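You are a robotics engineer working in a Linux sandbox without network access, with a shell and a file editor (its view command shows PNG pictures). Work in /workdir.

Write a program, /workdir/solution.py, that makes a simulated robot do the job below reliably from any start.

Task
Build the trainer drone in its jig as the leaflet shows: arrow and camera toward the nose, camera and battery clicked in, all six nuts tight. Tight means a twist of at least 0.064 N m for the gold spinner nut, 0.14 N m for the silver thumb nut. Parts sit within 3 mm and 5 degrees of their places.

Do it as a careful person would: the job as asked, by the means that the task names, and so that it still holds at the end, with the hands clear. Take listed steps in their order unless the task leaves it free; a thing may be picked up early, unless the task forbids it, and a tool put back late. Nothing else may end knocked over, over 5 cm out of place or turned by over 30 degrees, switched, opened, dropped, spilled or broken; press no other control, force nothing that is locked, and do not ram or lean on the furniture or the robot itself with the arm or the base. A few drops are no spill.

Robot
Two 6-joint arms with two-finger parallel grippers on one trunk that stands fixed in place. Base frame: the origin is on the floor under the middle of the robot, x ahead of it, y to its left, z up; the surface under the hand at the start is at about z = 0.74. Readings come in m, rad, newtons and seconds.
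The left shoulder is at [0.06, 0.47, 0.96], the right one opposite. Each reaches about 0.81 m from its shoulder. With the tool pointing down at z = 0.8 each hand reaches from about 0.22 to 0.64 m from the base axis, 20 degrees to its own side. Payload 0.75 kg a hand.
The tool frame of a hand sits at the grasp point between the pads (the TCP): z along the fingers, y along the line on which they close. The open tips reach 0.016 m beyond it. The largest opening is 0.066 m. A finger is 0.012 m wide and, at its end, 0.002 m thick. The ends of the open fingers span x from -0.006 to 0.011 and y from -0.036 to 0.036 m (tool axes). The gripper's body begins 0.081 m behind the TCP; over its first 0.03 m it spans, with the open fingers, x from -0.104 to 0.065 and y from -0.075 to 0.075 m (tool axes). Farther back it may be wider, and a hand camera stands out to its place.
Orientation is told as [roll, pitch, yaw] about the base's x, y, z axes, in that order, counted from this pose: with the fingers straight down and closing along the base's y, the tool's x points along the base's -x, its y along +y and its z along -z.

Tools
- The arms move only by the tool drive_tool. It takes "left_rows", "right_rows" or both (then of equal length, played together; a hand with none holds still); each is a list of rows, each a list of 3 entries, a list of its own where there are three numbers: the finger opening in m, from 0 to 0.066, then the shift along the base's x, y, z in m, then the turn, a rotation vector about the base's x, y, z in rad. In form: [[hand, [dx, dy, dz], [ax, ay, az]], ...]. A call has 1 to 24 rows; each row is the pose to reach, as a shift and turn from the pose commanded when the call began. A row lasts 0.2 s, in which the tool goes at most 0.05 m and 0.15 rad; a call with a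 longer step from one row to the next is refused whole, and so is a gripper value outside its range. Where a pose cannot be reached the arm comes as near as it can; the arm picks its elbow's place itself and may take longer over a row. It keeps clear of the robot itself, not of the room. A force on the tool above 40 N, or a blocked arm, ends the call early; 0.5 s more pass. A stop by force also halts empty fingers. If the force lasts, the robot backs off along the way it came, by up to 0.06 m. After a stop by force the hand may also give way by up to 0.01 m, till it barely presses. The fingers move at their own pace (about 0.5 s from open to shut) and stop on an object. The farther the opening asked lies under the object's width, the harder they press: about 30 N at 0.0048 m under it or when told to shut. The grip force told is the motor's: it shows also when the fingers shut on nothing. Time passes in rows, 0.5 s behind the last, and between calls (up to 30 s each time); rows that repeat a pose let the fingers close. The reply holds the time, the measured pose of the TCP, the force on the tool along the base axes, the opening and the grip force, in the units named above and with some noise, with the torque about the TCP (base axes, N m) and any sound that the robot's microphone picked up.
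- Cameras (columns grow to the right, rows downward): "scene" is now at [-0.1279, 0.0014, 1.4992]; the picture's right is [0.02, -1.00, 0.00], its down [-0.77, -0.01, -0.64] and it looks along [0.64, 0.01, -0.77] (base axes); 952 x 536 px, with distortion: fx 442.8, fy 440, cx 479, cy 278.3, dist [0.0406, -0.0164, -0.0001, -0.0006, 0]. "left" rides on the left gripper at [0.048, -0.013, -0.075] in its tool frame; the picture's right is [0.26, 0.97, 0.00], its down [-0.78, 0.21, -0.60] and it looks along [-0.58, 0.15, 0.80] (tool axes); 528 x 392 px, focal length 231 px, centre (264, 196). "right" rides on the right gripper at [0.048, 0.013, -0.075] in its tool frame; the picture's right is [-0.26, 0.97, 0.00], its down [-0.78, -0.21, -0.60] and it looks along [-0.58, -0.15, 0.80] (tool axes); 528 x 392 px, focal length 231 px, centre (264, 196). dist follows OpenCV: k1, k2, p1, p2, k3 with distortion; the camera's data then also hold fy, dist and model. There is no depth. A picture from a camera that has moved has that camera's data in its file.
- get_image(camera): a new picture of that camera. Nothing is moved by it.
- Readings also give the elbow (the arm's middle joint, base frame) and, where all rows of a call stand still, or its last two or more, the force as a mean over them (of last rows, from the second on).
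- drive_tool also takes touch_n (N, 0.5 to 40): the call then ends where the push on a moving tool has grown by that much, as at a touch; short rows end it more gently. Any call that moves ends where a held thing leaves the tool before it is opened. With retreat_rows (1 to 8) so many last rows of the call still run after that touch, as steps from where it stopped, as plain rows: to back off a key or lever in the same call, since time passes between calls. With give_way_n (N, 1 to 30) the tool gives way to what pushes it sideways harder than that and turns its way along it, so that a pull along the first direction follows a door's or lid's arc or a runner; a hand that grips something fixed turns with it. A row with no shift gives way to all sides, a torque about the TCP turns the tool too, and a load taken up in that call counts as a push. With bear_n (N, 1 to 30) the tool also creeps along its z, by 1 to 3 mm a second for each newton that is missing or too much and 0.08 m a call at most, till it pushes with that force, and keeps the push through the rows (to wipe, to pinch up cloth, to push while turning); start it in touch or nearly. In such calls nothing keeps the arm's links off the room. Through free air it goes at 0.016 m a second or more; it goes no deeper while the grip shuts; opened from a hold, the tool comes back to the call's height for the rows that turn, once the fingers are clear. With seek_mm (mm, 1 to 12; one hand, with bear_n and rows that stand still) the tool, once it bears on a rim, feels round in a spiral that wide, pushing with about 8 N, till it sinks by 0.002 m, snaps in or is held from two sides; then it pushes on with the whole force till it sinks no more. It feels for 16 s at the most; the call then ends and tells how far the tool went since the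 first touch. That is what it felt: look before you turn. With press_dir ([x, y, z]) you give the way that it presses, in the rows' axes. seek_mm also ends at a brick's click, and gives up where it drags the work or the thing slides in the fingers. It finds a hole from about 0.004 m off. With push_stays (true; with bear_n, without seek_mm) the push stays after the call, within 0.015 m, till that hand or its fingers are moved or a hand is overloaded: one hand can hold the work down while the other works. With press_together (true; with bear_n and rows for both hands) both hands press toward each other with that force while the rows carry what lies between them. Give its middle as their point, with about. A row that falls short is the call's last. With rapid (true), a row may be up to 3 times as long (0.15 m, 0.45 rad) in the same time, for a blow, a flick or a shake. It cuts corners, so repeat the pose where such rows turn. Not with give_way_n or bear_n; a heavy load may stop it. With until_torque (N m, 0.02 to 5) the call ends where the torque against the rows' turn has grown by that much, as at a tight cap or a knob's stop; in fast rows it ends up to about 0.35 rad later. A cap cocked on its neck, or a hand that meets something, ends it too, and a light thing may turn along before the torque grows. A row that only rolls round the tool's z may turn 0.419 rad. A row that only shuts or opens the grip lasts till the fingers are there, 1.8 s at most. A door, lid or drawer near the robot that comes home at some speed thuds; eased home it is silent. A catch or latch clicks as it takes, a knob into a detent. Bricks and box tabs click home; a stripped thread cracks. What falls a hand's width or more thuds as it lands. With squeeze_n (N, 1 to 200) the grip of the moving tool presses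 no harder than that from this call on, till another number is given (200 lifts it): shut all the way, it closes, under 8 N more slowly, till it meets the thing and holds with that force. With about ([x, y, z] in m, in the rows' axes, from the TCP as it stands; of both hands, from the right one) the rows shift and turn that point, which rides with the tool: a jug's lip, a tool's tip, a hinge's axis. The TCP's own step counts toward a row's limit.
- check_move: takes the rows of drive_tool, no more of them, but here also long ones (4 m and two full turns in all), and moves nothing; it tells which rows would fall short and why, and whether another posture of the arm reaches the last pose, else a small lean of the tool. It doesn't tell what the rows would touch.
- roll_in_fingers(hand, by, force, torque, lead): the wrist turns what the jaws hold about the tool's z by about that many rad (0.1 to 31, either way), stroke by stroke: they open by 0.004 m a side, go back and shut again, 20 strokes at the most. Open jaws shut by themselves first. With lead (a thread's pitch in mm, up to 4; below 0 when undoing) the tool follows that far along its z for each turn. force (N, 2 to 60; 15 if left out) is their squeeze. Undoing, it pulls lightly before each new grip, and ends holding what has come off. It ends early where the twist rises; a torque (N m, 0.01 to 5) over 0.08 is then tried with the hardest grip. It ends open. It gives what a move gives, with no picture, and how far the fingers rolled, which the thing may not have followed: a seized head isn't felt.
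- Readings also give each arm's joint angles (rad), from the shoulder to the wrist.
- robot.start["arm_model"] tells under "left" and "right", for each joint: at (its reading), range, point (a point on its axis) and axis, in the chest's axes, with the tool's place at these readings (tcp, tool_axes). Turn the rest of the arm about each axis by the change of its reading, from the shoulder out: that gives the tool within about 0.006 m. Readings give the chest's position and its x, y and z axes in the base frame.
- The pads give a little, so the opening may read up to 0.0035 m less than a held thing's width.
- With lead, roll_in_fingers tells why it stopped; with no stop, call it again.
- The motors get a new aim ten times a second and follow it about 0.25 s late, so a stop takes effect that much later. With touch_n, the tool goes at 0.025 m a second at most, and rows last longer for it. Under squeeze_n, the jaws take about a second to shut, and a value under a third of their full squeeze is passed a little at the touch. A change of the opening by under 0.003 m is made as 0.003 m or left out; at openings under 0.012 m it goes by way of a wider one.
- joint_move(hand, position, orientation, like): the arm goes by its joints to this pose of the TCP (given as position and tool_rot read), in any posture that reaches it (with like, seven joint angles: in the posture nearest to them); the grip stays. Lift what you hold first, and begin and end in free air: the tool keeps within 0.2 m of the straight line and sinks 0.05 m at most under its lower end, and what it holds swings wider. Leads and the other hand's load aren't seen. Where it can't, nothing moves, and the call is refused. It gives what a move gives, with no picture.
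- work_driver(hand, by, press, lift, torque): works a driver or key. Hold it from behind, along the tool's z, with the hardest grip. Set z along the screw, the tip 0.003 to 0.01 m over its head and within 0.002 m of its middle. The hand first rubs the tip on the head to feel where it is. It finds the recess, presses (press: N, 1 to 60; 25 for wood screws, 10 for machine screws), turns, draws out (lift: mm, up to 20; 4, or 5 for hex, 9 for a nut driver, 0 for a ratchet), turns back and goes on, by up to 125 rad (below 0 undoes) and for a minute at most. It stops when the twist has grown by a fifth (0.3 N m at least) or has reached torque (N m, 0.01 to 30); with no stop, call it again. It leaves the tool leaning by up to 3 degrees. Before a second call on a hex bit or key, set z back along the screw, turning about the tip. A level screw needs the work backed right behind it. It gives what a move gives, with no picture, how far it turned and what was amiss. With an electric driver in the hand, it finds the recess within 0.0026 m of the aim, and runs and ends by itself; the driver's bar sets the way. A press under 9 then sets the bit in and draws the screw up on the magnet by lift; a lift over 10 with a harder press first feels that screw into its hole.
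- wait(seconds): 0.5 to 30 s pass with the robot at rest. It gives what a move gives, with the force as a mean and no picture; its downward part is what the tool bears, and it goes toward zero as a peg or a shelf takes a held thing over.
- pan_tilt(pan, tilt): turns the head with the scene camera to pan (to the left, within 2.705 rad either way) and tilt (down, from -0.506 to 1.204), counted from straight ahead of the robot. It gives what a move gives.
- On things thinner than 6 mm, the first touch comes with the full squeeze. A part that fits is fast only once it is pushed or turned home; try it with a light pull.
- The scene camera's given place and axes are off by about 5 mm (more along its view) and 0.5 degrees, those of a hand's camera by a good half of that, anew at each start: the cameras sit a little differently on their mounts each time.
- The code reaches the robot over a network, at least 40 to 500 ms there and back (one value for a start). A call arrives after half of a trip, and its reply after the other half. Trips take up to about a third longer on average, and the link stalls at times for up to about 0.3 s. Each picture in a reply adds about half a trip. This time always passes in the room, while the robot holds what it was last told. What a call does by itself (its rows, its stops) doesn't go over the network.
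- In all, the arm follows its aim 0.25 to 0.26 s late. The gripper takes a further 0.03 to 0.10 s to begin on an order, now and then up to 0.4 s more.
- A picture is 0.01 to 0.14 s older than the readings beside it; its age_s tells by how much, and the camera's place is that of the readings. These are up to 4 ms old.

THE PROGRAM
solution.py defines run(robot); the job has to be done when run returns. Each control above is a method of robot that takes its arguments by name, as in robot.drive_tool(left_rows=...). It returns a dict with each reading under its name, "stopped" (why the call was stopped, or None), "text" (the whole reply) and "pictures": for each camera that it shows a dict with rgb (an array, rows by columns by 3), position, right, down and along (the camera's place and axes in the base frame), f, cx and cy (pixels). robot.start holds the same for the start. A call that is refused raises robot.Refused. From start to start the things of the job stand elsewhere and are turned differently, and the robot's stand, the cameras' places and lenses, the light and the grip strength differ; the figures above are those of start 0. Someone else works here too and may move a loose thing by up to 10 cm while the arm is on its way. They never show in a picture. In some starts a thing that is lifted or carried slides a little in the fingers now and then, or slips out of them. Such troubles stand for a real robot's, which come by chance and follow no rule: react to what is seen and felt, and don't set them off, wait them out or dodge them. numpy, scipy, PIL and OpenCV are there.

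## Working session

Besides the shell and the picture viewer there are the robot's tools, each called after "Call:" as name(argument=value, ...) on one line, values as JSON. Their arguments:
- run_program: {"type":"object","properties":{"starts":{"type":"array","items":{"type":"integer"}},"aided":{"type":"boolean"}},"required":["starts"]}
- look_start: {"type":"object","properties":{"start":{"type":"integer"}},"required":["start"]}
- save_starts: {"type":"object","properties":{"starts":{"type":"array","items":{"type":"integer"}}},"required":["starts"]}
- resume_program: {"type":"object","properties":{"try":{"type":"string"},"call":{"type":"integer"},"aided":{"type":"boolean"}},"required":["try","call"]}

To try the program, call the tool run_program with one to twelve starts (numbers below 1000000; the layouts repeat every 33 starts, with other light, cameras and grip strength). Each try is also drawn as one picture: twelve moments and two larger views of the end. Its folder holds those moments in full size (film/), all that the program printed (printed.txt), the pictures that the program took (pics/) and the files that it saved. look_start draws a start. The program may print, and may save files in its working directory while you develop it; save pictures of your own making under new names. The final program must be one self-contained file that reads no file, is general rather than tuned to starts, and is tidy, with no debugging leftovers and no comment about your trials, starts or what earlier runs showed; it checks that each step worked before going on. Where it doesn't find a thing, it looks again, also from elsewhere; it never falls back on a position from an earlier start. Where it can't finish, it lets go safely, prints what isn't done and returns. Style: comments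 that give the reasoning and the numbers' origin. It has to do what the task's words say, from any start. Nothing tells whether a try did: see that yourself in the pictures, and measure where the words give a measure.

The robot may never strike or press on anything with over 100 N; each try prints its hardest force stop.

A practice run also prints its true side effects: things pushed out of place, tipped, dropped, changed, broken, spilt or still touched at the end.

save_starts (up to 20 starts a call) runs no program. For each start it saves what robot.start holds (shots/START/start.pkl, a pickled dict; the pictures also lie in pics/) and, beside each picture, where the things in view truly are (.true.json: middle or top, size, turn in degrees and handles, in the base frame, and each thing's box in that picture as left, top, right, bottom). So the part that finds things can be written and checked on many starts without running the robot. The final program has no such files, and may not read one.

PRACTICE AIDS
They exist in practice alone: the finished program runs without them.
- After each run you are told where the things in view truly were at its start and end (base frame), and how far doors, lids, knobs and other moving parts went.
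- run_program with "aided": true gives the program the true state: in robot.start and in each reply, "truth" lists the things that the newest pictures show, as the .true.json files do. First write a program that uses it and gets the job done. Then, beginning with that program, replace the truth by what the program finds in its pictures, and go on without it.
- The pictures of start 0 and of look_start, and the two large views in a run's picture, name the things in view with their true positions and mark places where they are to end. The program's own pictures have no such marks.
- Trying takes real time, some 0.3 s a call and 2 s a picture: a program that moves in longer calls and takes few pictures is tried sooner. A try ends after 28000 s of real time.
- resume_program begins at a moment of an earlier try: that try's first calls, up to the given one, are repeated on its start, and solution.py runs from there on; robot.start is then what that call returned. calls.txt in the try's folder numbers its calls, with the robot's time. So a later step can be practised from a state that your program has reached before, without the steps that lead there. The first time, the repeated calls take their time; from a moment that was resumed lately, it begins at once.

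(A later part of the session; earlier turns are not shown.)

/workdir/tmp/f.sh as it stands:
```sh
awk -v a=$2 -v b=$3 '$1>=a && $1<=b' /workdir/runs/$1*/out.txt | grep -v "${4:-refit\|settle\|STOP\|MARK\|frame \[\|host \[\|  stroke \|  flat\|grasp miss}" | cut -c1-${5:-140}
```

Call:
run_program(starts=[101,104,107,110,113,116], aided=true)

```text
start 101: the program ran to its end; ended at 389 s after 176 calls; force stops 0; side effects: none; picture: runs/050_start101/film.png
truly, at the start (base frame, m): bottom plate middle [0.617, -0.247, 0.774], turned 126.0 degrees; red motor arm middle [0.395, -0.292, 0.76], turned -7.0 degrees; red motor arm middle [0.344, -0.364, 0.76], turned -6.0 degrees; grey motor arm middle [0.388, -0.446, 0.76], turned 1.0 degrees; grey motor arm middle [0.474, -0.611, 0.76], turned -6.0 degrees; clamp plate middle [0.642, -0.407, 0.761], turned -91.0 degrees; autopilot board middle [0.339, 0.197, 0.748], turned 117.0 degrees; battery plate middle [0.555, -0.492, 0.755], turned -93.0 degrees; white propeller middle [0.454, 0.277, 0.764], turned 0.0 degrees; blue propeller middle [0.586, 0.279, 0.764], turned 0.0 degrees; white propeller middle [0.454, 0.141, 0.764], turned 0.0 degrees; blue propeller middle [0.586, 0.143, 0.764], turned 0.0 degrees; yellow camera middle [0.265, -0.084, 0.751], turned 161.0 degrees; silver thumb nut middle [0.384, 0.048, 0.746], turned -142.0 degrees; silver thumb nut middle [0.535, 0.058, 0.746], turned -137.0 degrees; trainer battery middle [0.355, -0.038, 0.756], turned 11.0 degrees
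truly, at the end (base frame, m): bottom plate middle [0.617, -0.247, 0.774], turned 126.0 degrees; red motor arm middle [0.395, -0.292, 0.76], turned -7.0 degrees; red motor arm middle [0.344, -0.364, 0.76], turned -6.0 degrees; grey motor arm middle [0.388, -0.446, 0.76], turned 1.0 degrees; grey motor arm middle [0.474, -0.611, 0.76], turned -6.0 degrees; clamp plate middle [0.642, -0.407, 0.761], turned -91.0 degrees; autopilot board middle [0.339, 0.197, 0.748], turned 117.0 degrees; battery plate middle [0.555, -0.492, 0.755], turned -93.0 degrees; white propeller middle [0.37, 0.295, 0.744], turned -38.0 degrees; blue propeller middle [0.586, 0.279, 0.764], turned 0.0 degrees; white propeller middle [0.454, 0.141, 0.764], turned 0.0 degrees; blue propeller middle [0.507, 0.355, 0.743], turned 55.0 degrees; yellow camera middle [0.265, -0.084, 0.751], turned 161.0 degrees; silver thumb nut middle [0.384, 0.048, 0.746], turned -142.0 degrees; silver thumb nut middle [0.535, 0.058, 0.746], turned -137.0 degrees; trainer battery middle [0.355, -0.038, 0.756], turned 11.0 degrees

start 104: the program ran to its end; ended at 438 s after 205 calls; force stops 0; side effects: none; picture: runs/050_start104/film.png
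truly, at the start (base frame, m): bottom plate middle [0.605, -0.159, 0.773], turned 133.0 degrees; red motor arm middle [0.298, -0.185, 0.76], turned -7.0 degrees; red motor arm middle [0.326, -0.269, 0.76], turned -27.0 degrees; grey motor arm middle [0.353, -0.396, 0.76], turned 10.0 degrees; grey motor arm middle [0.475, -0.514, 0.76], turned -4.0 degrees; clamp plate middle [0.496, -0.315, 0.765], turned -88.0 degrees; autopilot board middle [0.303, -0.001, 0.748], turned -134.0 degrees; battery plate middle [0.509, -0.392, 0.755], turned -87.0 degrees; white propeller middle [0.404, 0.377, 0.764], turned 0.0 degrees; blue propeller middle [0.536, 0.379, 0.764], turned 0.0 degrees; white propeller middle [0.393, 0.225, 0.75], turned 2.0 degrees; blue propeller middle [0.536, 0.243, 0.764], turned 0.0 degrees; yellow camera middle [0.27, 0.083, 0.751], turned -167.0 degrees; silver thumb nut middle [0.301, 0.433, 0.746], turned 77.0 degrees; silver thumb nut middle [0.28, 0.244, 0.746], turned -71.0 degrees; trainer battery middle [0.432, -0.187, 0.756], turned 175.0 degrees
truly, at the end (base frame, m): bottom plate middle [0.605, -0.159, 0.773], turned 133.0 degrees; red motor arm middle [0.298, -0.185, 0.76], turned -7.0 degrees; red motor arm middle [0.326, -0.269, 0.76], turned -27.0 degrees; grey motor arm middle [0.353, -0.396, 0.76], turned 10.0 degrees; grey motor arm middle [0.475, -0.514, 0.76], turned -4.0 degrees; clamp plate middle [0.496, -0.315, 0.765], turned -88.0 degrees; autopilot board middle [0.303, -0.001, 0.748], turned -134.0 degrees; battery plate middle [0.509, -0.392, 0.755], turned -87.0 degrees; white propeller middle [0.404, 0.377, 0.764], turned 0.0 degrees; blue propeller middle [0.536, 0.379, 0.764], turned 0.0 degrees; white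 propeller middle [0.595, 0.292, 0.744], turned 151.0 degrees; blue propeller middle [0.604, 0.191, 0.744], turned 70.0 degrees; yellow camera middle [0.27, 0.083, 0.751], turned -167.0 degrees; silver thumb nut middle [0.301, 0.433, 0.746], turned 77.0 degrees; silver thumb nut middle [0.28, 0.244, 0.746], turned -71.0 degrees; trainer battery middle [0.432, -0.187, 0.756], turned 175.0 degrees

start 107: the program ran to its end; ended at 552 s after 245 calls; force stops 1, the hardest at 40 N; side effects: none; picture: runs/050_start107/film.png
truly, at the start (base frame, m): bottom plate middle [0.637, -0.174, 0.774], turned 97.0 degrees; red motor arm middle [0.38, -0.138, 0.76], turned -38.0 degrees; red motor arm middle [0.4, -0.239, 0.76], turned -1.0 degrees; grey motor arm middle [0.41, -0.494, 0.76], turned 10.0 degrees; grey motor arm middle [0.381, -0.319, 0.76], turned -21.0 degrees; clamp plate middle [0.545, -0.31, 0.765], turned -94.0 degrees; autopilot board middle [0.667, -0.092, 0.748], turned 84.0 degrees; battery plate middle [0.56, -0.386, 0.755], turned -95.0 degrees; white propeller middle [0.453, 0.377, 0.764], turned 0.0 degrees; blue propeller middle [0.585, 0.379, 0.764], turned 0.0 degrees; white propeller middle [0.444, 0.256, 0.75], turned 8.0 degrees; blue propeller middle [0.586, 0.243, 0.764], turned 0.0 degrees; yellow camera middle [0.335, 0.107, 0.751], turned -11.0 degrees; silver thumb nut middle [0.487, 0.473, 0.746], turned 20.0 degrees; silver thumb nut middle [0.36, 0.256, 0.746], turned -155.0 degrees; trainer battery middle [0.325, -0.007, 0.756], turned -33.0 degrees
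truly, at the end (base frame, m): bottom plate middle [0.637, -0.174, 0.774], turned 97.0 degrees; red motor arm middle [0.38, -0.138, 0.76], turned -38.0 degrees; red motor arm middle [0.4, -0.239, 0.76], turned -1.0 degrees; grey motor arm middle [0.41, -0.494, 0.76], turned 10.0 degrees; grey motor arm middle [0.381, -0.319, 0.76], turned -21.0 degrees; clamp plate middle [0.545, -0.31, 0.765], turned -94.0 degrees; autopilot board middle [0.667, -0.092, 0.748], turned 84.0 degrees; battery plate middle [0.56, -0.386, 0.755], turned -95.0 degrees; white propeller middle [0.454, 0.377, 0.764], turned -2.0 degrees; blue propeller middle [0.585, 0.379, 0.764], turned 0.0 degrees; white propeller middle [0.646, 0.196, 0.744], turned 53.0 degrees; blue propeller middle [0.385, 0.372, 0.75], turned 21.0 degrees; yellow camera middle [0.335, 0.107, 0.751], turned -11.0 degrees; silver thumb nut middle [0.487, 0.473, 0.746], turned 20.0 degrees; silver thumb nut middle [0.36, 0.256, 0.746], turned -155.0 degrees; trainer battery middle [0.325, -0.007, 0.756], turned -33.0 degrees

start 110: the program ran to its end; ended at 798 s after 341 calls; force stops 0; side effects: tq prop rear right is still touched; picture: runs/050_start110/film.png
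truly, at the start (base frame, m): bottom plate middle [0.608, -0.233, 0.776], turned -4.0 degrees; red motor arm middle [0.416, -0.181, 0.76], turned 173.0 degrees; red motor arm middle [0.408, -0.329, 0.76], turned 3.0 degrees; grey motor arm middle [0.45, -0.4, 0.76], turned -19.0 degrees; grey motor arm middle [0.484, -0.56, 0.76], turned -30.0 degrees; clamp plate middle [0.781, -0.345, 0.755], turned 74.0 degrees; autopilot board middle [0.504, 0.13, 0.748], turned 179.0 degrees; battery plate middle [0.6, -0.44, 0.755], turned -106.0 degrees; white propeller middle [0.504, 0.327, 0.764], turned 0.0 degrees; blue propeller middle [0.636, 0.329, 0.764], turned 0.0 degrees; white propeller middle [0.499, 0.174, 0.749], turned 3.0 degrees; blue propeller middle [0.636, 0.193, 0.764], turned 0.0 degrees; yellow camera middle [0.41, -0.245, 0.751], turned 13.0 degrees; silver thumb nut middle [0.42, 0.239, 0.746], turned 87.0 degrees; silver thumb nut middle [0.421, 0.335, 0.746], turned -28.0 degrees; trainer battery middle [0.363, -0.071, 0.756], turned 19.0 degrees
truly, at the end (base frame, m): bottom plate middle [0.608, -0.233, 0.776], turned -4.0 degrees; red motor arm middle [0.416, -0.181, 0.76], turned 173.0 degrees; red motor arm middle [0.408, -0.329, 0.76], turned 3.0 degrees; grey motor arm middle [0.45, -0.4, 0.76], turned -19.0 degrees; grey motor arm middle [0.484, -0.56, 0.76], turned -30.0 degrees; clamp plate middle [0.781, -0.345, 0.755], turned 74.0 degrees; autopilot board middle [0.502, 0.13, 0.748], turned -177.0 degrees; battery plate middle [0.6, -0.44, 0.755], turned -106.0 degrees; white propeller middle [0.503, 0.324, 0.768], turned -8.0 degrees; white propeller middle [0.474, 0.28, 0.75], turned 13.0 degrees; blue propeller middle [0.607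, 0.426, 0.744], turned -17.0 degrees; yellow camera middle [0.41, -0.245, 0.751], turned 13.0 degrees; silver thumb nut middle [0.42, 0.239, 0.746], turned 87.0 degrees; silver thumb nut middle [0.421, 0.335, 0.746], turned -29.0 degrees; trainer battery middle [0.363, -0.071, 0.756], turned 19.0 degrees; gold spinner nut middle [0.522, 0.42, 0.747], turned 121.0 degrees

start 113: the program ran to its end; ended at 584 s after 267 calls; force stops 0; side effects: none; picture: runs/050_start113/film.png
truly, at the start (base frame, m): bottom plate middle [0.684, -0.231, 0.773], turned 57.0 degrees; red motor arm middle [0.387, -0.222, 0.76], turned 39.0 degrees; red motor arm middle [0.39, -0.329, 0.76], turned 1.0 degrees; grey motor arm middle [0.417, -0.418, 0.76], turned 28.0 degrees; grey motor arm middle [0.537, -0.547, 0.76], turned -32.0 degrees; clamp plate middle [0.517, -0.253, 0.755], turned 8.0 degrees; autopilot board middle [0.591, 0.098, 0.748], turned -179.0 degrees; battery plate middle [0.667, -0.362, 0.753], turned -98.0 degrees; white propeller middle [0.504, 0.327, 0.764], turned 0.0 degrees; blue propeller middle [0.636, 0.329, 0.764], turned 0.0 degrees; white propeller middle [0.512, 0.194, 0.759], turned -8.0 degrees; blue propeller middle [0.636, 0.193, 0.764], turned 0.0 degrees; yellow camera middle [0.381, -0.117, 0.751], turned -41.0 degrees; silver thumb nut middle [0.506, 0.38, 0.746], turned 49.0 degrees; silver thumb nut middle [0.378, 0.139, 0.746], turned -173.0 degrees; trainer battery middle [0.386, -0.016, 0.756], turned -8.0 degrees
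truly, at the end (base frame, m): bottom plate middle [0.684, -0.231, 0.773], turned 57.0 degrees; red motor arm middle [0.387, -0.222, 0.76], turned 39.0 degrees; red motor arm middle [0.39, -0.329, 0.76], turned 1.0 degrees; grey motor arm middle [0.417, -0.418, 0.76], turned 28.0 degrees; grey motor arm middle [0.537, -0.547, 0.76], turned -32.0 degrees; clamp plate middle [0.517, -0.253, 0.755], turned 8.0 degrees; autopilot board middle [0.591, 0.098, 0.748], turned -179.0 degrees; battery plate middle [0.667, -0.362, 0.753], turned -98.0 degrees; white propeller middle [0.641, 0.433, 0.744], turned -17.0 degrees; blue propeller middle [0.636, 0.329, 0.764], turned 0.0 degrees; white propeller middle [0.512, 0.194, 0.759], turned -8.0 degrees; blue propeller middle [0.429, 0.466, 0.744], turned -127.0 degrees; yellow camera middle [0.381, -0.117, 0.751], turned -41.0 degrees; silver thumb nut middle [0.506, 0.38, 0.746], turned 49.0 degrees; silver thumb nut middle [0.378, 0.139, 0.746], turned -173.0 degrees; trainer battery middle [0.386, -0.016, 0.756], turned -8.0 degrees

start 116: the program ran to its end; ended at 574 s after 262 calls; force stops 0; side effects: none; picture: runs/050_start116/film.png
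truly, at the start (base frame, m): bottom plate middle [0.637, -0.134, 0.771], turned -161.0 degrees; red motor arm middle [0.404, -0.178, 0.76], turned 18.0 degrees; red motor arm middle [0.435, -0.444, 0.76], turned 130.0 degrees; grey motor arm middle [0.358, -0.264, 0.76], turned 11.0 degrees; grey motor arm middle [0.328, -0.437, 0.76], turned 72.0 degrees; clamp plate middle [0.647, -0.27, 0.761], turned -91.0 degrees; autopilot board middle [0.363, 0.186, 0.748], turned 136.0 degrees; battery plate middle [0.56, -0.338, 0.755], turned -90.0 degrees; white propeller middle [0.454, 0.427, 0.764], turned 0.0 degrees; blue propeller middle [0.586, 0.429, 0.764], turned 0.0 degrees; white propeller middle [0.474, 0.292, 0.75], turned 6.0 degrees; blue propeller middle [0.6, 0.296, 0.75], turned 5.0 degrees; yellow camera middle [0.386, -0.097, 0.751], turned -118.0 degrees; silver thumb nut middle [0.379, 0.119, 0.746], turned -7.0 degrees; silver thumb nut middle [0.451, 0.174, 0.746], turned 150.0 degrees; trainer battery middle [0.302, 0.029, 0.756], turned 56.0 degrees
truly, at the end (base frame, m): bottom plate middle [0.637, -0.134, 0.771], turned -161.0 degrees; red motor arm middle [0.404, -0.178, 0.76], turned 18.0 degrees; red motor arm middle [0.435, -0.444, 0.76], turned 130.0 degrees; grey motor arm middle [0.358, -0.264, 0.76], turned 11.0 degrees; grey motor arm middle [0.328, -0.437, 0.76], turned 72.0 degrees; clamp plate middle [0.647, -0.27, 0.761], turned -91.0 degrees; autopilot board middle [0.363, 0.186, 0.748], turned 136.0 degrees; battery plate middle [0.56, -0.338, 0.755], turned -90.0 degrees; white propeller middle [0.383, 0.285, 0.744], turned -58.0 degrees; blue propeller middle [0.341, 0.442, 0.744], turned -128.0 degrees; white propeller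 middle [0.474, 0.292, 0.75], turned 6.0 degrees; blue propeller middle [0.6, 0.296, 0.75], turned 5.0 degrees; yellow camera middle [0.386, -0.097, 0.751], turned -118.0 degrees; silver thumb nut middle [0.379, 0.119, 0.746], turned -7.0 degrees; silver thumb nut middle [0.449, 0.177, 0.746], turned 154.0 degrees; trainer battery middle [0.302, 0.029, 0.756], turned 56.0 degrees
```

```bash
cd /workdir; for s in 101 104 107 110 113 116; do echo "== $s"; grep -E "FLIP|sides|UPTURNED|TROUBLE|STOP|search|askew|sighted|move|FINISH|Error" runs/050_start$s/out.txt | cut -c1-150; tail -1 runs/050_start$s/truth.txt | tr ';' '\n' | grep prop | tr '\n' ';' | cut -c1-400; echo; done
```

```text
== 101
 107 FLIP plan 2.12
 112    sides 0.70 0.40 1.00
 128 FLIPPED ([0.507, 0.355], 0.736, 55.0, 3)
 141    sides 0.76 0.52 1.00
 141 sighted [(array([0.498, 0.344, 0.744]), False)]
 141 search blue propeller 1 -> 0 [(array([0.569, 0.28 , 0.764]), np.float64(0.76)), (array([0.498, 0.344, 0.744]), np.float64(0.76))]
 141 UPTURNED []
 141 FLIP plan 2.04
 145    sides 0.76 0.44 1.00
 160 FLIPPED ([0.37, 0.295], 0.74, -38.0, 0)
 173    sides 0.77 0.46 1.00
 173 sighted [(array([0.358, 0.306, 0.744]), False)]
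 173 search white propeller 1 -> 0 [(array([0.438, 0.143, 0.764]), np.float64(0.81)), (array([0.358, 0.306, 0.744]), np.float64(0.77))]
 173 UPTURNED []
 176 FINISHED ['1 bottom plate not fitted', '1 clamp plate not fitted', '1 battery plate not fitted', '2 blue propeller not fitted', '2 white propelle
 white propeller [0.37, 0.295, 0.744] z[0.74, 0.747] y-38.0 t0; blue propeller [0.586, 0.279, 0.764] z[0.76, 0.767] y0.0 t0; white propeller [0.454, 0.141, 0.764] z[0.76, 0.767] y0.0 t0; blue propeller [0.507, 0.355, 0.743] z[0.736, 0.75] y55.0 t3;

== 104
 105 FLIP plan 1.82
 110    sides 0.69 0.37 1.00
 126 FLIPPED ([0.604, 0.191], 0.74, 71.0, 0)
 139    sides 0.81 0.45 1.00
 139 sighted [(array([0.598, 0.178, 0.744]), False)]
 139 search blue propeller 1 -> 0 [(array([0.518, 0.379, 0.762]), np.float64(0.8)), (array([0.598, 0.178, 0.744]), np.float64(0.81))]
 139 UPTURNED []
 139 FLIP plan 1.63
 143    sides 0.81 0.44 0.98
 158 FLIPPED ([0.407, 0.182], 0.74, 166.0, 180)
 171    sides 0.82 0.51 -1.00
 171 sighted [(array([0.419, 0.18 , 0.744]), False)]
 171 search white propeller 1 -> 0 [(array([0.386, 0.379, 0.762]), np.float64(0.8)), (array([0.419, 0.18 , 0.744]), np.float64(0.82))]
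 171 UPTURNED [('white propeller', array([0.419, 0.18 , 0.744]))]
 175    sides 0.82 0.53 -1.00
 175 move white propeller left 1.51 False [620.9 306.3 797.7 | -23.5 66.3 18.3] hold [ 0. -0.  2.] lean 39.78
 201    sides 0.83 0.48 1.00
 201 sighted [(array([0.605, 0.285, 0.744]), False)]
 201 search white propeller 1 -> 0 [(array([0.386, 0.379, 0.762]), np.float64(0.8)), (array([0.605, 0.285, 0.744]), np.float64(0.82))]
 201 UPTURNED []
 205 FINISHED ['1 bottom plate not fitted', '1 clamp plate not fitted', '1 battery plate not fitted', '2 blue propeller not fitted', '2 white propelle
 white propeller [0.404, 0.377, 0.764] z[0.76, 0.767] y0.0 t0; blue propeller [0.536, 0.379, 0.764] z[0.76, 0.767] y0.0 t0; white propeller [0.595, 0.292, 0.744] z[0.74, 0.747] y151.0 t0; blue propeller [0.604, 0.191, 0.744] z[0.739, 0.749] y70.0 t1;

== 107
 105 FLIP plan 2.13
 110    sides 0.72 0.43 1.00
 124 STOP drive_tool stopped in row 11 (left hand): the force on the tool passed its limit at 40 N (the readings are from after the stop); the command
 124 TROUBLE in flip the left hand was stopped: stopped in row 11 (left hand): the force on the tool passed its limit at 40 N (the readings are from a
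 140    sides 0.79 0.41 -0.99
 140 sighted [(array([0.377, 0.131, 0.747]), False)]
 140 search blue propeller 1 -> 0 [(array([0.577, 0.382, 0.759]), np.float64(0.82)), (array([0.377, 0.131, 0.747]), np.float64(0.78))]
 140 UPTURNED [('blue propeller', array([0.377, 0.131, 0.747]))]
 146    sides 0.79 0.30 -0.98
 146 move blue propeller left 1.63 False [373.3 372.5 800.5 | -39.0 60.1 73.8] hold [ 0. -0.  2.] lean 30.14
 153    sides 0.79 0.50 -0.98
 179    sides 0.80 0.51 0.97
 179 sighted [(array([0.378, 0.369, 0.747]), False)]
 179 search blue propeller 1 -> 0 [(array([0.577, 0.382, 0.759]), np.float64(0.82)), (array([0.378, 0.369, 0.747]), np.float64(0.8))]
 179 UPTURNED []
 179 FLIP plan 2.26
 183    sides 0.80 0.48 1.00
 199 FLIPPED ([0.413, 0.189], 0.728, 52.0, 168)
 212    sides 0.84 0.53 -0.98
 212 sighted [(array([0.412, 0.179, 0.749]), False)]
 212 search white propeller 1 -> 0 [(array([0.445, 0.382, 0.76 ]), np.float64(0.85)), (array([0.412, 0.179, 0.749]), np.float64(0.84))]
 212 UPTURNED [('white propeller', array([0.412, 0.179, 0.749]))]
 216    sides 0.85 0.43 -0.98
 216 move white propeller left 1.79 False [621.3 196.5 800.2 | -66.5 16.6 -82.1] hold [ 0. -0.  2.] lean 35.60
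 241    sides 0.84 0.60 1.00
 241 sighted [(array([0.643, 0.188, 0.744]), False)]
 241 search white propeller 1 -> 0 [(array([0.445, 0.382, 0.76 ]), np.float64(0.85)), (array([0.643, 0.188, 0.744]), np.float64(0.84))]
 241 UPTURNED []
 245 FINISHED ['1 bottom plate not fitted', '1 clamp plate not fitted', '1 battery plate not fitted', '2 blue propeller not fitted', '2 white propelle
 white propeller [0.454, 0.377, 0.764] z[0.76, 0.767] y-2.0 t0; blue propeller [0.585, 0.379, 0.764] z[0.76, 0.767] y0.0 t0; white propeller [0.646, 0.196, 0.744] z[0.74, 0.747] y53.0 t0; blue propeller [0.385, 0.372, 0.75] z[0.734, 0.766] y21.0 t14;

== 110
 172 FLIP plan 2.35
 177    sides 0.71 0.38 1.00
 194 FLIPPED ([0.55, 0.084], 0.735, -25.0, 174)
 207    sides 0.75 0.23 -0.99
 207 sighted [(array([0.534, 0.09 , 0.745]), False)]
 207 search blue propeller 1 -> 0 [(array([0.621, 0.327, 0.763]), np.float64(0.78)), (array([0.534, 0.09 , 0.745]), np.float64(0.75))]
 207 UPTURNED [('blue propeller', array([0.534, 0.09 , 0.745]))]
 211    sides 0.75 0.49 -0.99
 211 move blue propeller left 1.57 False [616.4 438.9 800.7 | -42.7 89.6 -141.3] hold [ 0. -0.  2.] lean 31.87
 239    sides 0.78 0.46 1.00
 239 sighted [(array([0.594, 0.428, 0.745]), False)]
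 239 search blue propeller 1 -> 0 [(array([0.621, 0.327, 0.763]), np.float64(0.78)), (array([0.594, 0.428, 0.745]), np.float64(0.78))]
 239 UPTURNED []
 239 FLIP plan 1.89
 243    sides 0.80 0.49 0.98
 259 FLIPPED ([0.474, 0.283], 0.739, -7.0, 172)
 271    sides 0.80 0.46 -0.99
 271 sighted [(array([0.459, 0.284, 0.752]), False)]
 271 search white propeller 1 -> 0 [(array([0.489, 0.328, 0.763]), np.float64(0.83)), (array([0.459, 0.284, 0.752]), np.float64(0.79))]
 271 UPTURNED [('white propeller', array([0.459, 0.284, 0.752]))]
 275    sides 0.81 0.48 -0.99
 275 move white propeller left 4.55 False [430.8 282.0 774.1 | 24.9 113.7 -103.2] hold [-22.134 -40.337   2.5  ] lean 5.92
 283 TROUBLE the fingers missed the white propeller 
 286 UPTURNED [('white propeller', array([0.458, 0.283, 0.751]))]
 290    sides 0.81 0.47 -0.99
 290 move white propeller left 4.55 False [430.8 282.0 774.1 | 76.4 -69.6 71.7] hold [46.   1.   2.5] lean 5.97
 297 TROUBLE the fingers missed the white propeller 
 300 UPTURNED [('white propeller', array([0.458, 0.279, 0.751]))]
 304    sides 0.80 0.47 -0.99
 304 move white propeller left 4.60 False [430.8 282.0 774.1 | 90.1 28.7 -18.2] hold [-23.866  39.337   2.5  ] lean 10.34
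 312 TROUBLE the fingers missed the white propeller 
 315 UPTURNED [('white propeller', array([0.457, 0.275, 0.749]))]
 319    sides 0.81 0.39 -0.99
 319 move white propeller left 5.01 False [430.8 282.0 774.1 | 24.9 113.7 -103.2] hold [-22.134 -40.337   2.5  ] lean 10.62
 326 TROUBLE the fingers missed the white propeller 
 329 UPTURNED [('white propeller', array([0.457, 0.276, 0.75 ]))]
 333    sides 0.81 0.36 -0.99
 333 move white propeller left 5.13 False [430.8 289.3 841.7 | -33.9 68.8 47.5] hold [46.   1.   2.5] lean 26.75
 341 TROUBLE the fingers missed the white propeller 
 white propeller [0.502, 0.324, 0.768] z[0.736, 0.8] y-8.0 t24; blue propeller [0.636, 0.329, 0.764] z[0.76, 0.767] y0.0 t0; white propeller [0.474, 0.28, 0.75] z[0.738, 0.761] y13.0 t172; blue propeller [0.607, 0.426, 0.744] z[0.74, 0.747] y-17.0 t0;

== 113
 107 FLIP plan 1.98
 112    sides 0.73 0.42 1.00
 130 FLIPPED ([0.425, 0.483], 0.74, 73.0, 180)
 142    sides 0.79 0.49 -1.00
 142 sighted [(array([0.42 , 0.471, 0.744]), False)]
 142 search blue propeller 1 -> 0 [(array([0.62 , 0.33 , 0.763]), np.float64(0.81)), (array([0.42 , 0.471, 0.744]), np.float64(0.79))]
 142 UPTURNED [('blue propeller', array([0.42 , 0.471, 0.744]))]
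 146    sides 0.79 0.48 -1.00
 146 move blue propeller left 1.31 False [423.3 462.5 800.5 | -66.9 -3.5 -31.9] hold [ 0. -0.  2.] lean 35.99
 155 STOP drive_tool stopped in row 3 (left hand): the held thing left the tool; the commanded pose is now the measured one
 155 TROUBLE the left hand was stopped: stopped in row 3 (left hand): the held thing left the tool; the commanded pose is now the measured one 
 168    sides 0.80 0.51 -1.00
 168 sighted [(array([0.416, 0.469, 0.744]), False)]
 168 search blue propeller 1 -> 0 [(array([0.62 , 0.33 , 0.763]), np.float64(0.81)), (array([0.416, 0.469, 0.744]), np.float64(0.8))]
 168 UPTURNED [('blue propeller', array([0.416, 0.469, 0.744]))]
 172    sides 0.80 0.50 -1.00
 172 move blue propeller left 1.31 False [423.3 462.5 800.5 | -39.0 60.1 73.8] hold [ 0. -0.  2.] lean 36.00
 198    sides 0.81 0.48 1.00
 198 sighted [(array([0.437, 0.48 , 0.744]), False)]
 198 search blue propeller 1 -> 0 [(array([0.62 , 0.33 , 0.763]), np.float64(0.81)), (array([0.437, 0.48 , 0.744]), np.float64(0.81))]
 198 UPTURNED []
 198 FLIP plan 1.80
 202    sides 0.78 0.46 1.00
 218 FLIPPED ([0.538, 0.441], 0.74, -174.0, 180)
 231    sides 0.81 0.53 -1.00
 231 sighted [(array([0.553, 0.446, 0.744]), False)]
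 231 search white propeller 1 -> 0 [(array([0.499, 0.198, 0.76 ]), np.float64(0.83)), (array([0.553, 0.446, 0.744]), np.float64(0.82))]
 231 UPTURNED [('white propeller', array([0.553, 0.446, 0.744]))]
 235    sides 0.82 0.52 -1.00
 235 move white propeller left 1.27 False [573.3 437.5 800.5 | 39.0 60.1 -73.8] hold [ 0. -0.  2.] lean 35.91
 263    sides 0.82 0.51 1.00
 263 sighted [(array([0.627, 0.44 , 0.744]), False)]
 263 search white propeller 1 -> 0 [(array([0.499, 0.198, 0.76 ]), np.float64(0.83)), (array([0.627, 0.44 , 0.744]), np.float64(0.82))]
 263 UPTURNED []
 267 FINISHED ['1 bottom plate not fitted', '1 clamp plate not fitted', '1 battery plate not fitted', '2 blue propeller not fitted', '2 white propelle
 white propeller [0.641, 0.433, 0.744] z[0.74, 0.747] y-17.0 t0; blue propeller [0.636, 0.329, 0.764] z[0.76, 0.767] y0.0 t0; white propeller [0.512, 0.194, 0.759] z[0.719, 0.798] y-8.0 t31; blue propeller [0.429, 0.466, 0.744] z[0.74, 0.747] y-127.0 t0;

== 116
 105 FLIP plan 2.42
 110    sides 0.68 0.24 1.00
 125 FLIPPED ([0.383, 0.227], 0.736, -176.0, 176)
 138    sides 0.78 0.49 -1.00
 138 sighted [(array([0.39 , 0.227, 0.744]), False)]
 138 search blue propeller 1 -> 0 [(array([0.577, 0.294, 0.748]), np.float64(0.78)), (array([0.39 , 0.227, 0.744]), np.float64(0.78))]
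 138 UPTURNED [('blue propeller', array([0.39 , 0.227, 0.744]))]
 142    sides 0.78 0.48 -1.00
 142 move blue propeller left 1.84 False [330.0 442.9 800.5 | -27.9 -78.9 -121.5] hold [ 0. -0.  2.] lean 35.64
 166    sides 0.80 0.46 -1.00
 166 sighted [(array([0.322, 0.411, 0.744]), False)]
 166 search blue propeller 1 -> 0 [(array([0.577, 0.294, 0.748]), np.float64(0.78)), (array([0.322, 0.411, 0.744]), np.float64(0.8))]
 166 UPTURNED [('blue propeller', array([0.322, 0.411, 0.744]))]
 170    sides 0.80 0.46 -1.00
 170 move blue propeller left 1.84 False [330.0 442.9 800.5 | -27.9 -78.9 -121.5] hold [ 0. -0.  2.] lean 36.03
 195    sides 0.78 0.46 1.00
 195 sighted [(array([0.34 , 0.454, 0.744]), False)]
 195 search blue propeller 1 -> 0 [(array([0.577, 0.294, 0.748]), np.float64(0.78)), (array([0.34 , 0.454, 0.744]), np.float64(0.78))]
 195 UPTURNED []
 195 FLIP plan 2.11
 199    sides 0.70 0.42 1.00
 215 FLIPPED ([0.434, 0.184], 0.753, 161.0, 180)
 228    sides 0.80 0.49 -1.00
 228 sighted [(array([0.441, 0.179, 0.756]), False)]
 228 search white propeller 1 -> 0 [(array([0.451, 0.291, 0.75 ]), np.float64(0.82)), (array([0.441, 0.179, 0.756]), np.float64(0.8))]
 228 UPTURNED [('white propeller', array([0.441, 0.179, 0.756]))]
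 232    sides 0.79 0.49 -1.00
 232 move white propeller left 1.72 False [343.5 318.8 800.5 | 66.3 45.5 -111.8] hold [ 0. -0.  2.] lean 35.93
 259    sides 0.79 0.50 1.00
 259 sighted [(array([0.367, 0.298, 0.744]), False)]
 259 search white propeller 1 -> 0 [(array([0.451, 0.291, 0.75 ]), np.float64(0.82)), (array([0.367, 0.298, 0.744]), np.float64(0.8))]
 259 UPTURNED []
 262 FINISHED ['1 bottom plate not fitted', '1 clamp plate not fitted', '1 battery plate not fitted', '2 blue propeller not fitted', '2 white propelle
 white propeller [0.383, 0.285, 0.744] z[0.74, 0.747] y-58.0 t0; blue propeller [0.341, 0.442, 0.744] z[0.74, 0.747] y-128.0 t0; white propeller [0.474, 0.292, 0.75] z[0.746, 0.753] y6.0 t0; blue propeller [0.6, 0.296, 0.75] z[0.746, 0.753] y5.0 t0;
```

```bash
cd /workdir; grep -A14 -E "^--- 12[234] " runs/050_start107/replies.txt | cut -c1-330 | grep -vE "right|chest|head|^$" | head -40; bash tmp/f.sh 050_start107 110 128 'zzz' 170; bash tmp/f.sh 050_start110 275 341 'in view\|sides\|flat\|MARK\|UPT' 150
```

```text
--- 122 drive_tool {}
clock: 256.2
left_position: [0.4027, 0.1333, 0.8186]
left_tool_rot: [0.1, -1.426, -2.135]
left_wrist_force: [-13.4, 5.2, 8.3]
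left_mean force: [-12.87, 4.65, 7.89]
left_ft_torque: [-0.15, 0.16, -0.28]
left_width: 0.0105
left_grip_force: 15.9
left_joint angles: [0.354, 0.949, 0.0, 1.543, 1.396, 1.52, -2.512]
left_elbow: [0.321, 0.373, 1.0861]
--
--- 123 drive_tool {}
clock: 258.1
left_position: [0.4036, 0.1333, 0.8183]
left_tool_rot: [0.105, -1.423, -2.138]
left_wrist_force: [-7.1, 2.8, 4.3]
left_mean force: [-8.06, 2.94, 5.69]
left_ft_torque: [-0.1, 0.12, -0.26]
left_width: 0.0659
left_grip_force: 0.0
left_joint angles: [0.354, 0.949, 0.0, 1.541, 1.396, 1.517, -2.512]
left_elbow: [0.321, 0.373, 1.0861]
--
--- 124 drive_tool {}
clock: 260.8
left_position: [0.4089, 0.1594, 0.8205]
left_tool_rot: [0.075, -1.45, -2.19]
left_wrist_force: [7.5, -2.5, -1.9]
left_ft_torque: [0.0, 0.09, -0.15]
left_width: 0.0659
left_grip_force: 0.0
left_joint angles: [0.302, 0.984, 0.0, 1.471, 1.307, 1.628, -2.487]
left_elbow: [0.33, 0.3859, 1.0769]
 110    sides 0.72 0.43 1.00
 110 inspect blue propeller [-0.3 0.5 -0.2 | 1.1 1.9 -0.6] 0.72 foot 17.80 tilt 0.85 at [0.578 0.246 0.761]
 110    flat 0.72 foot 17.89
 110    in view [0.883 0.9  ]
 113 refit [-0.3 1.5 1.3 | 0.0 0.0 -0.3] 0.72 645.58 0.73 0.72
 115 refit [-0.4 1.4 1.1 | 0.0 0.0 -0.4] 0.71 1117.67 0.69 0.72
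 115   settle [-0.443 -1.69   1.194]
 116   settle [-0.178 -0.468  0.573]
 117 grasp miss [0.8 0.5 -0.4 | -0.2 0.2 0.1]
 118 closed 10.50 of 12.60 [1.2 1.6 -0.1 | -0.3 0.1 -0.2]
 120 in hand [1.3 -0.3 1.3 | 0.1 -0.0 -1.7] 0.17 10.50
 120    slid [1.7 -0.4 0.8 | 9.3 3.5 -4.6] 0.75
 120    slid [-0.4 -0.0 0.7 | -0.6 0.6 -0.4] 0.76
 122 MARK topple clock 256 cpu 59 wall 211 step -1
 124 STOP drive_tool stopped in row 11 (left hand): the force on the tool passed its limit at 40 N (the readings are from after the stop); the commanded pose is now the m
 124 TROUBLE in flip the left hand was stopped: stopped in row 11 (left hand): the force on the tool passed its limit at 40 N (the readings are from after the stop); the 
 275 inspect white propeller [-0.4 -0.3 0.8 | -2.9 8.5 119.3] 0.81 foot 1.19 tilt 7.65 at [0.459 0.283 0.751]
 275 move white propeller left 4.55 False [430.8 282.0 774.1 | 24.9 113.7 -103.2] hold [-22.134 -40.337   2.5  ] lean 5.92
 277 refit [0.8 0.0 -1.0 | 0.2 0.1 -0.8] 0.71 528.01 0.80 0.81
 279 refit [0.8 -0.1 0.4 | 0.5 0.4 -0.9] 0.64 1153.17 0.74 0.81
 279   settle [1.002 0.327 2.595]
 280   settle [1.125 0.31  0.704]
 282 grasp miss [-0.2 0.7 1.7 | 0.0 0.2 0.1]
 283 closed 5.50 of 16.50 [-4.1 -4.1 0.0 | 0.6 -0.6 0.1]
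 283 TROUBLE the fingers missed the white propeller 
 290 inspect white propeller [2.9 -2.0 0.5 | -2.2 7.6 -123.3] 0.81 foot 1.14 tilt 7.29 at [0.458 0.279 0.751]
 290 move white propeller left 4.55 False [430.8 282.0 774.1 | 76.4 -69.6 71.7] hold [46.   1.   2.5] lean 5.97
 292 refit [-0.1 0.2 -1.9 | -0.2 0.1 -0.3] 0.72 539.01 0.79 0.80
 294 refit [0.1 0.3 -0.7 | -0.6 0.3 -0.5] 0.63 1257.75 0.75 0.80
 294   settle [-0.597 -1.045  1.553]
 295   settle [-0.06  -0.184  0.667]
 296 grasp miss [0.5 0.5 1.6 | -0.1 0.3 -0.1]
 297 closed 11.20 of 16.50 [-1.2 0.3 1.7 | -0.0 -0.4 -0.3]
 297 TROUBLE the fingers missed the white propeller 
 304 inspect white propeller [-1.8 3.6 3.7 | -7.8 5.8 -124.1] 0.80 foot -0.24 tilt 8.40 at [0.457 0.275 0.747]
 304 move white propeller left 4.60 False [430.8 282.0 774.1 | 90.1 28.7 -18.2] hold [-23.866  39.337   2.5  ] lean 10.34
 306 refit [-0.2 0.1 -3.0 | -0.1 0.0 0.2] 0.80 563.37 0.80 0.80
 308 refit [-0.4 -0.1 -1.8 | -0.2 -0.1 0.2] 0.78 1289.64 0.79 0.80
 308   settle [ 0.763 -0.053  3.305]
 309   settle [ 1.128 -0.033  0.717]
 311 grasp miss [-0.2 0.1 1.4 | 0.0 -0.1 -0.1]
 312 closed 0.80 of 16.50 [-0.9 -0.7 2.1 | 0.3 -0.2 -0.1]
 312 TROUBLE the fingers missed the white propeller 
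 319 inspect white propeller [1.2 0.4 1.9 | -0.4 0.0 -123.6] 0.81 foot -0.31 tilt 8.63 at [0.457 0.276 0.747]
 319 move white propeller left 5.01 False [430.8 282.0 774.1 | 24.9 113.7 -103.2] hold [-22.134 -40.337   2.5  ] lean 10.62
 321 refit [0.4 -0.2 -2.6 | -0.0 -0.1 0.2] 0.80 616.04 0.81 0.81
 323 refit [0.2 -0.3 -2.1 | -0.1 -0.1 0.1] 0.79 1362.02 0.79 0.81
 323   settle [ 0.995 -0.616  2.652]
 324   settle [-0.926  0.145  0.116]
 325 grasp miss [1.1 0.3 2.0 | 0.0 0.2 -0.0]
 326 closed 0.00 of 16.50 [0.0 -0.4 2.4 | 0.1 0.1 -0.1]
 326 TROUBLE the fingers missed the white propeller 
 333 inspect white propeller [-0.0 -0.5 2.4 | -1.7 0.2 111.9] 0.81 foot 0.09 tilt 8.37 at [0.458 0.276 0.747]
 333 move white propeller left 5.13 False [430.8 289.3 841.7 | -33.9 68.8 47.5] hold [46.   1.   2.5] lean 26.75
 335 refit [1.1 0.7 -2.2 | -0.1 -0.1 0.3] 0.79 515.16 0.80 0.81
 337 refit [1.0 0.4 -1.3 | -0.4 -0.2 0.2] 0.68 1075.10 0.65 0.81
 337   settle [ 0.964 -0.414  1.388]
 338   settle [ 0.242 -1.144 -0.629]
 340 grasp miss [-0.5 0.1 0.3 | 0.0 -0.1 0.1]
 341 closed 0.00 of 16.50 [-1.2 2.5 0.4 | -0.5 -0.1 -0.1]
 341 TROUBLE the fingers missed the white propeller 
 341 END rss 370 cpu 123.80 clock 798.10 wall 426.12
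```

```bash
cd /workdir; ls runs/050_start107/film runs/050_start107/pics | tr '\n' ' ' | cut -c1-1500
```

```text
runs/050_start107/film: 00_0s.png 01_19s.png 02_50s.png 03_79s.png 04_103s.png 05_135s.png 06_182s.png 07_247s.png 08_312s.png 09_373s.png 10_471s.png 11_552s.png  runs/050_start107/pics: 000_left.json 000_left.png 000_right.json 000_right.png 000_scene.json 000_scene.png 010_scene.json 010_scene.png 013_left.json 013_left.png 015_left.json 015_left.png 018_left.json 018_left.png 020_left.json 020_left.png 023_left.json 023_left.png 026_left.json 026_left.png 029_left.json 029_left.png 033_right.json 033_right.png 036_right.json 036_right.png 038_right.json 038_right.png 041_right.json 041_right.png 043_right.json 043_right.png 046_right.json 046_right.png 048_right.json 048_right.png 056_left.json 056_left.png 058_left.json 058_left.png 061_left.json 061_left.png 063_left.json 063_left.png 066_left.json 066_left.png 068_left.json 068_left.png 070_left.json 070_left.png 073_left.json 073_left.png 075_left.json 075_left.png 077_left.json 077_left.png 080_left.json 080_left.png 082_left.json 082_left.png 084_left.json 084_left.png 087_left.json 087_left.png 089_left.json 089_left.png 094_right.json 094_right.png 096_right.json 096_right.png 099_right.json 099_right.png 101_right.json 101_right.png 103_right.json 103_right.png 106_right.json 106_right.png 108_right.json 108_right.png 110_right.json 110_right.png 113_right.json 113_right.png 115_right.json 115_right.png 117_right.json 117_right.png 120_right.json 120_right.png 122_right.json 122_right.png 124_right.json 124_right
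```

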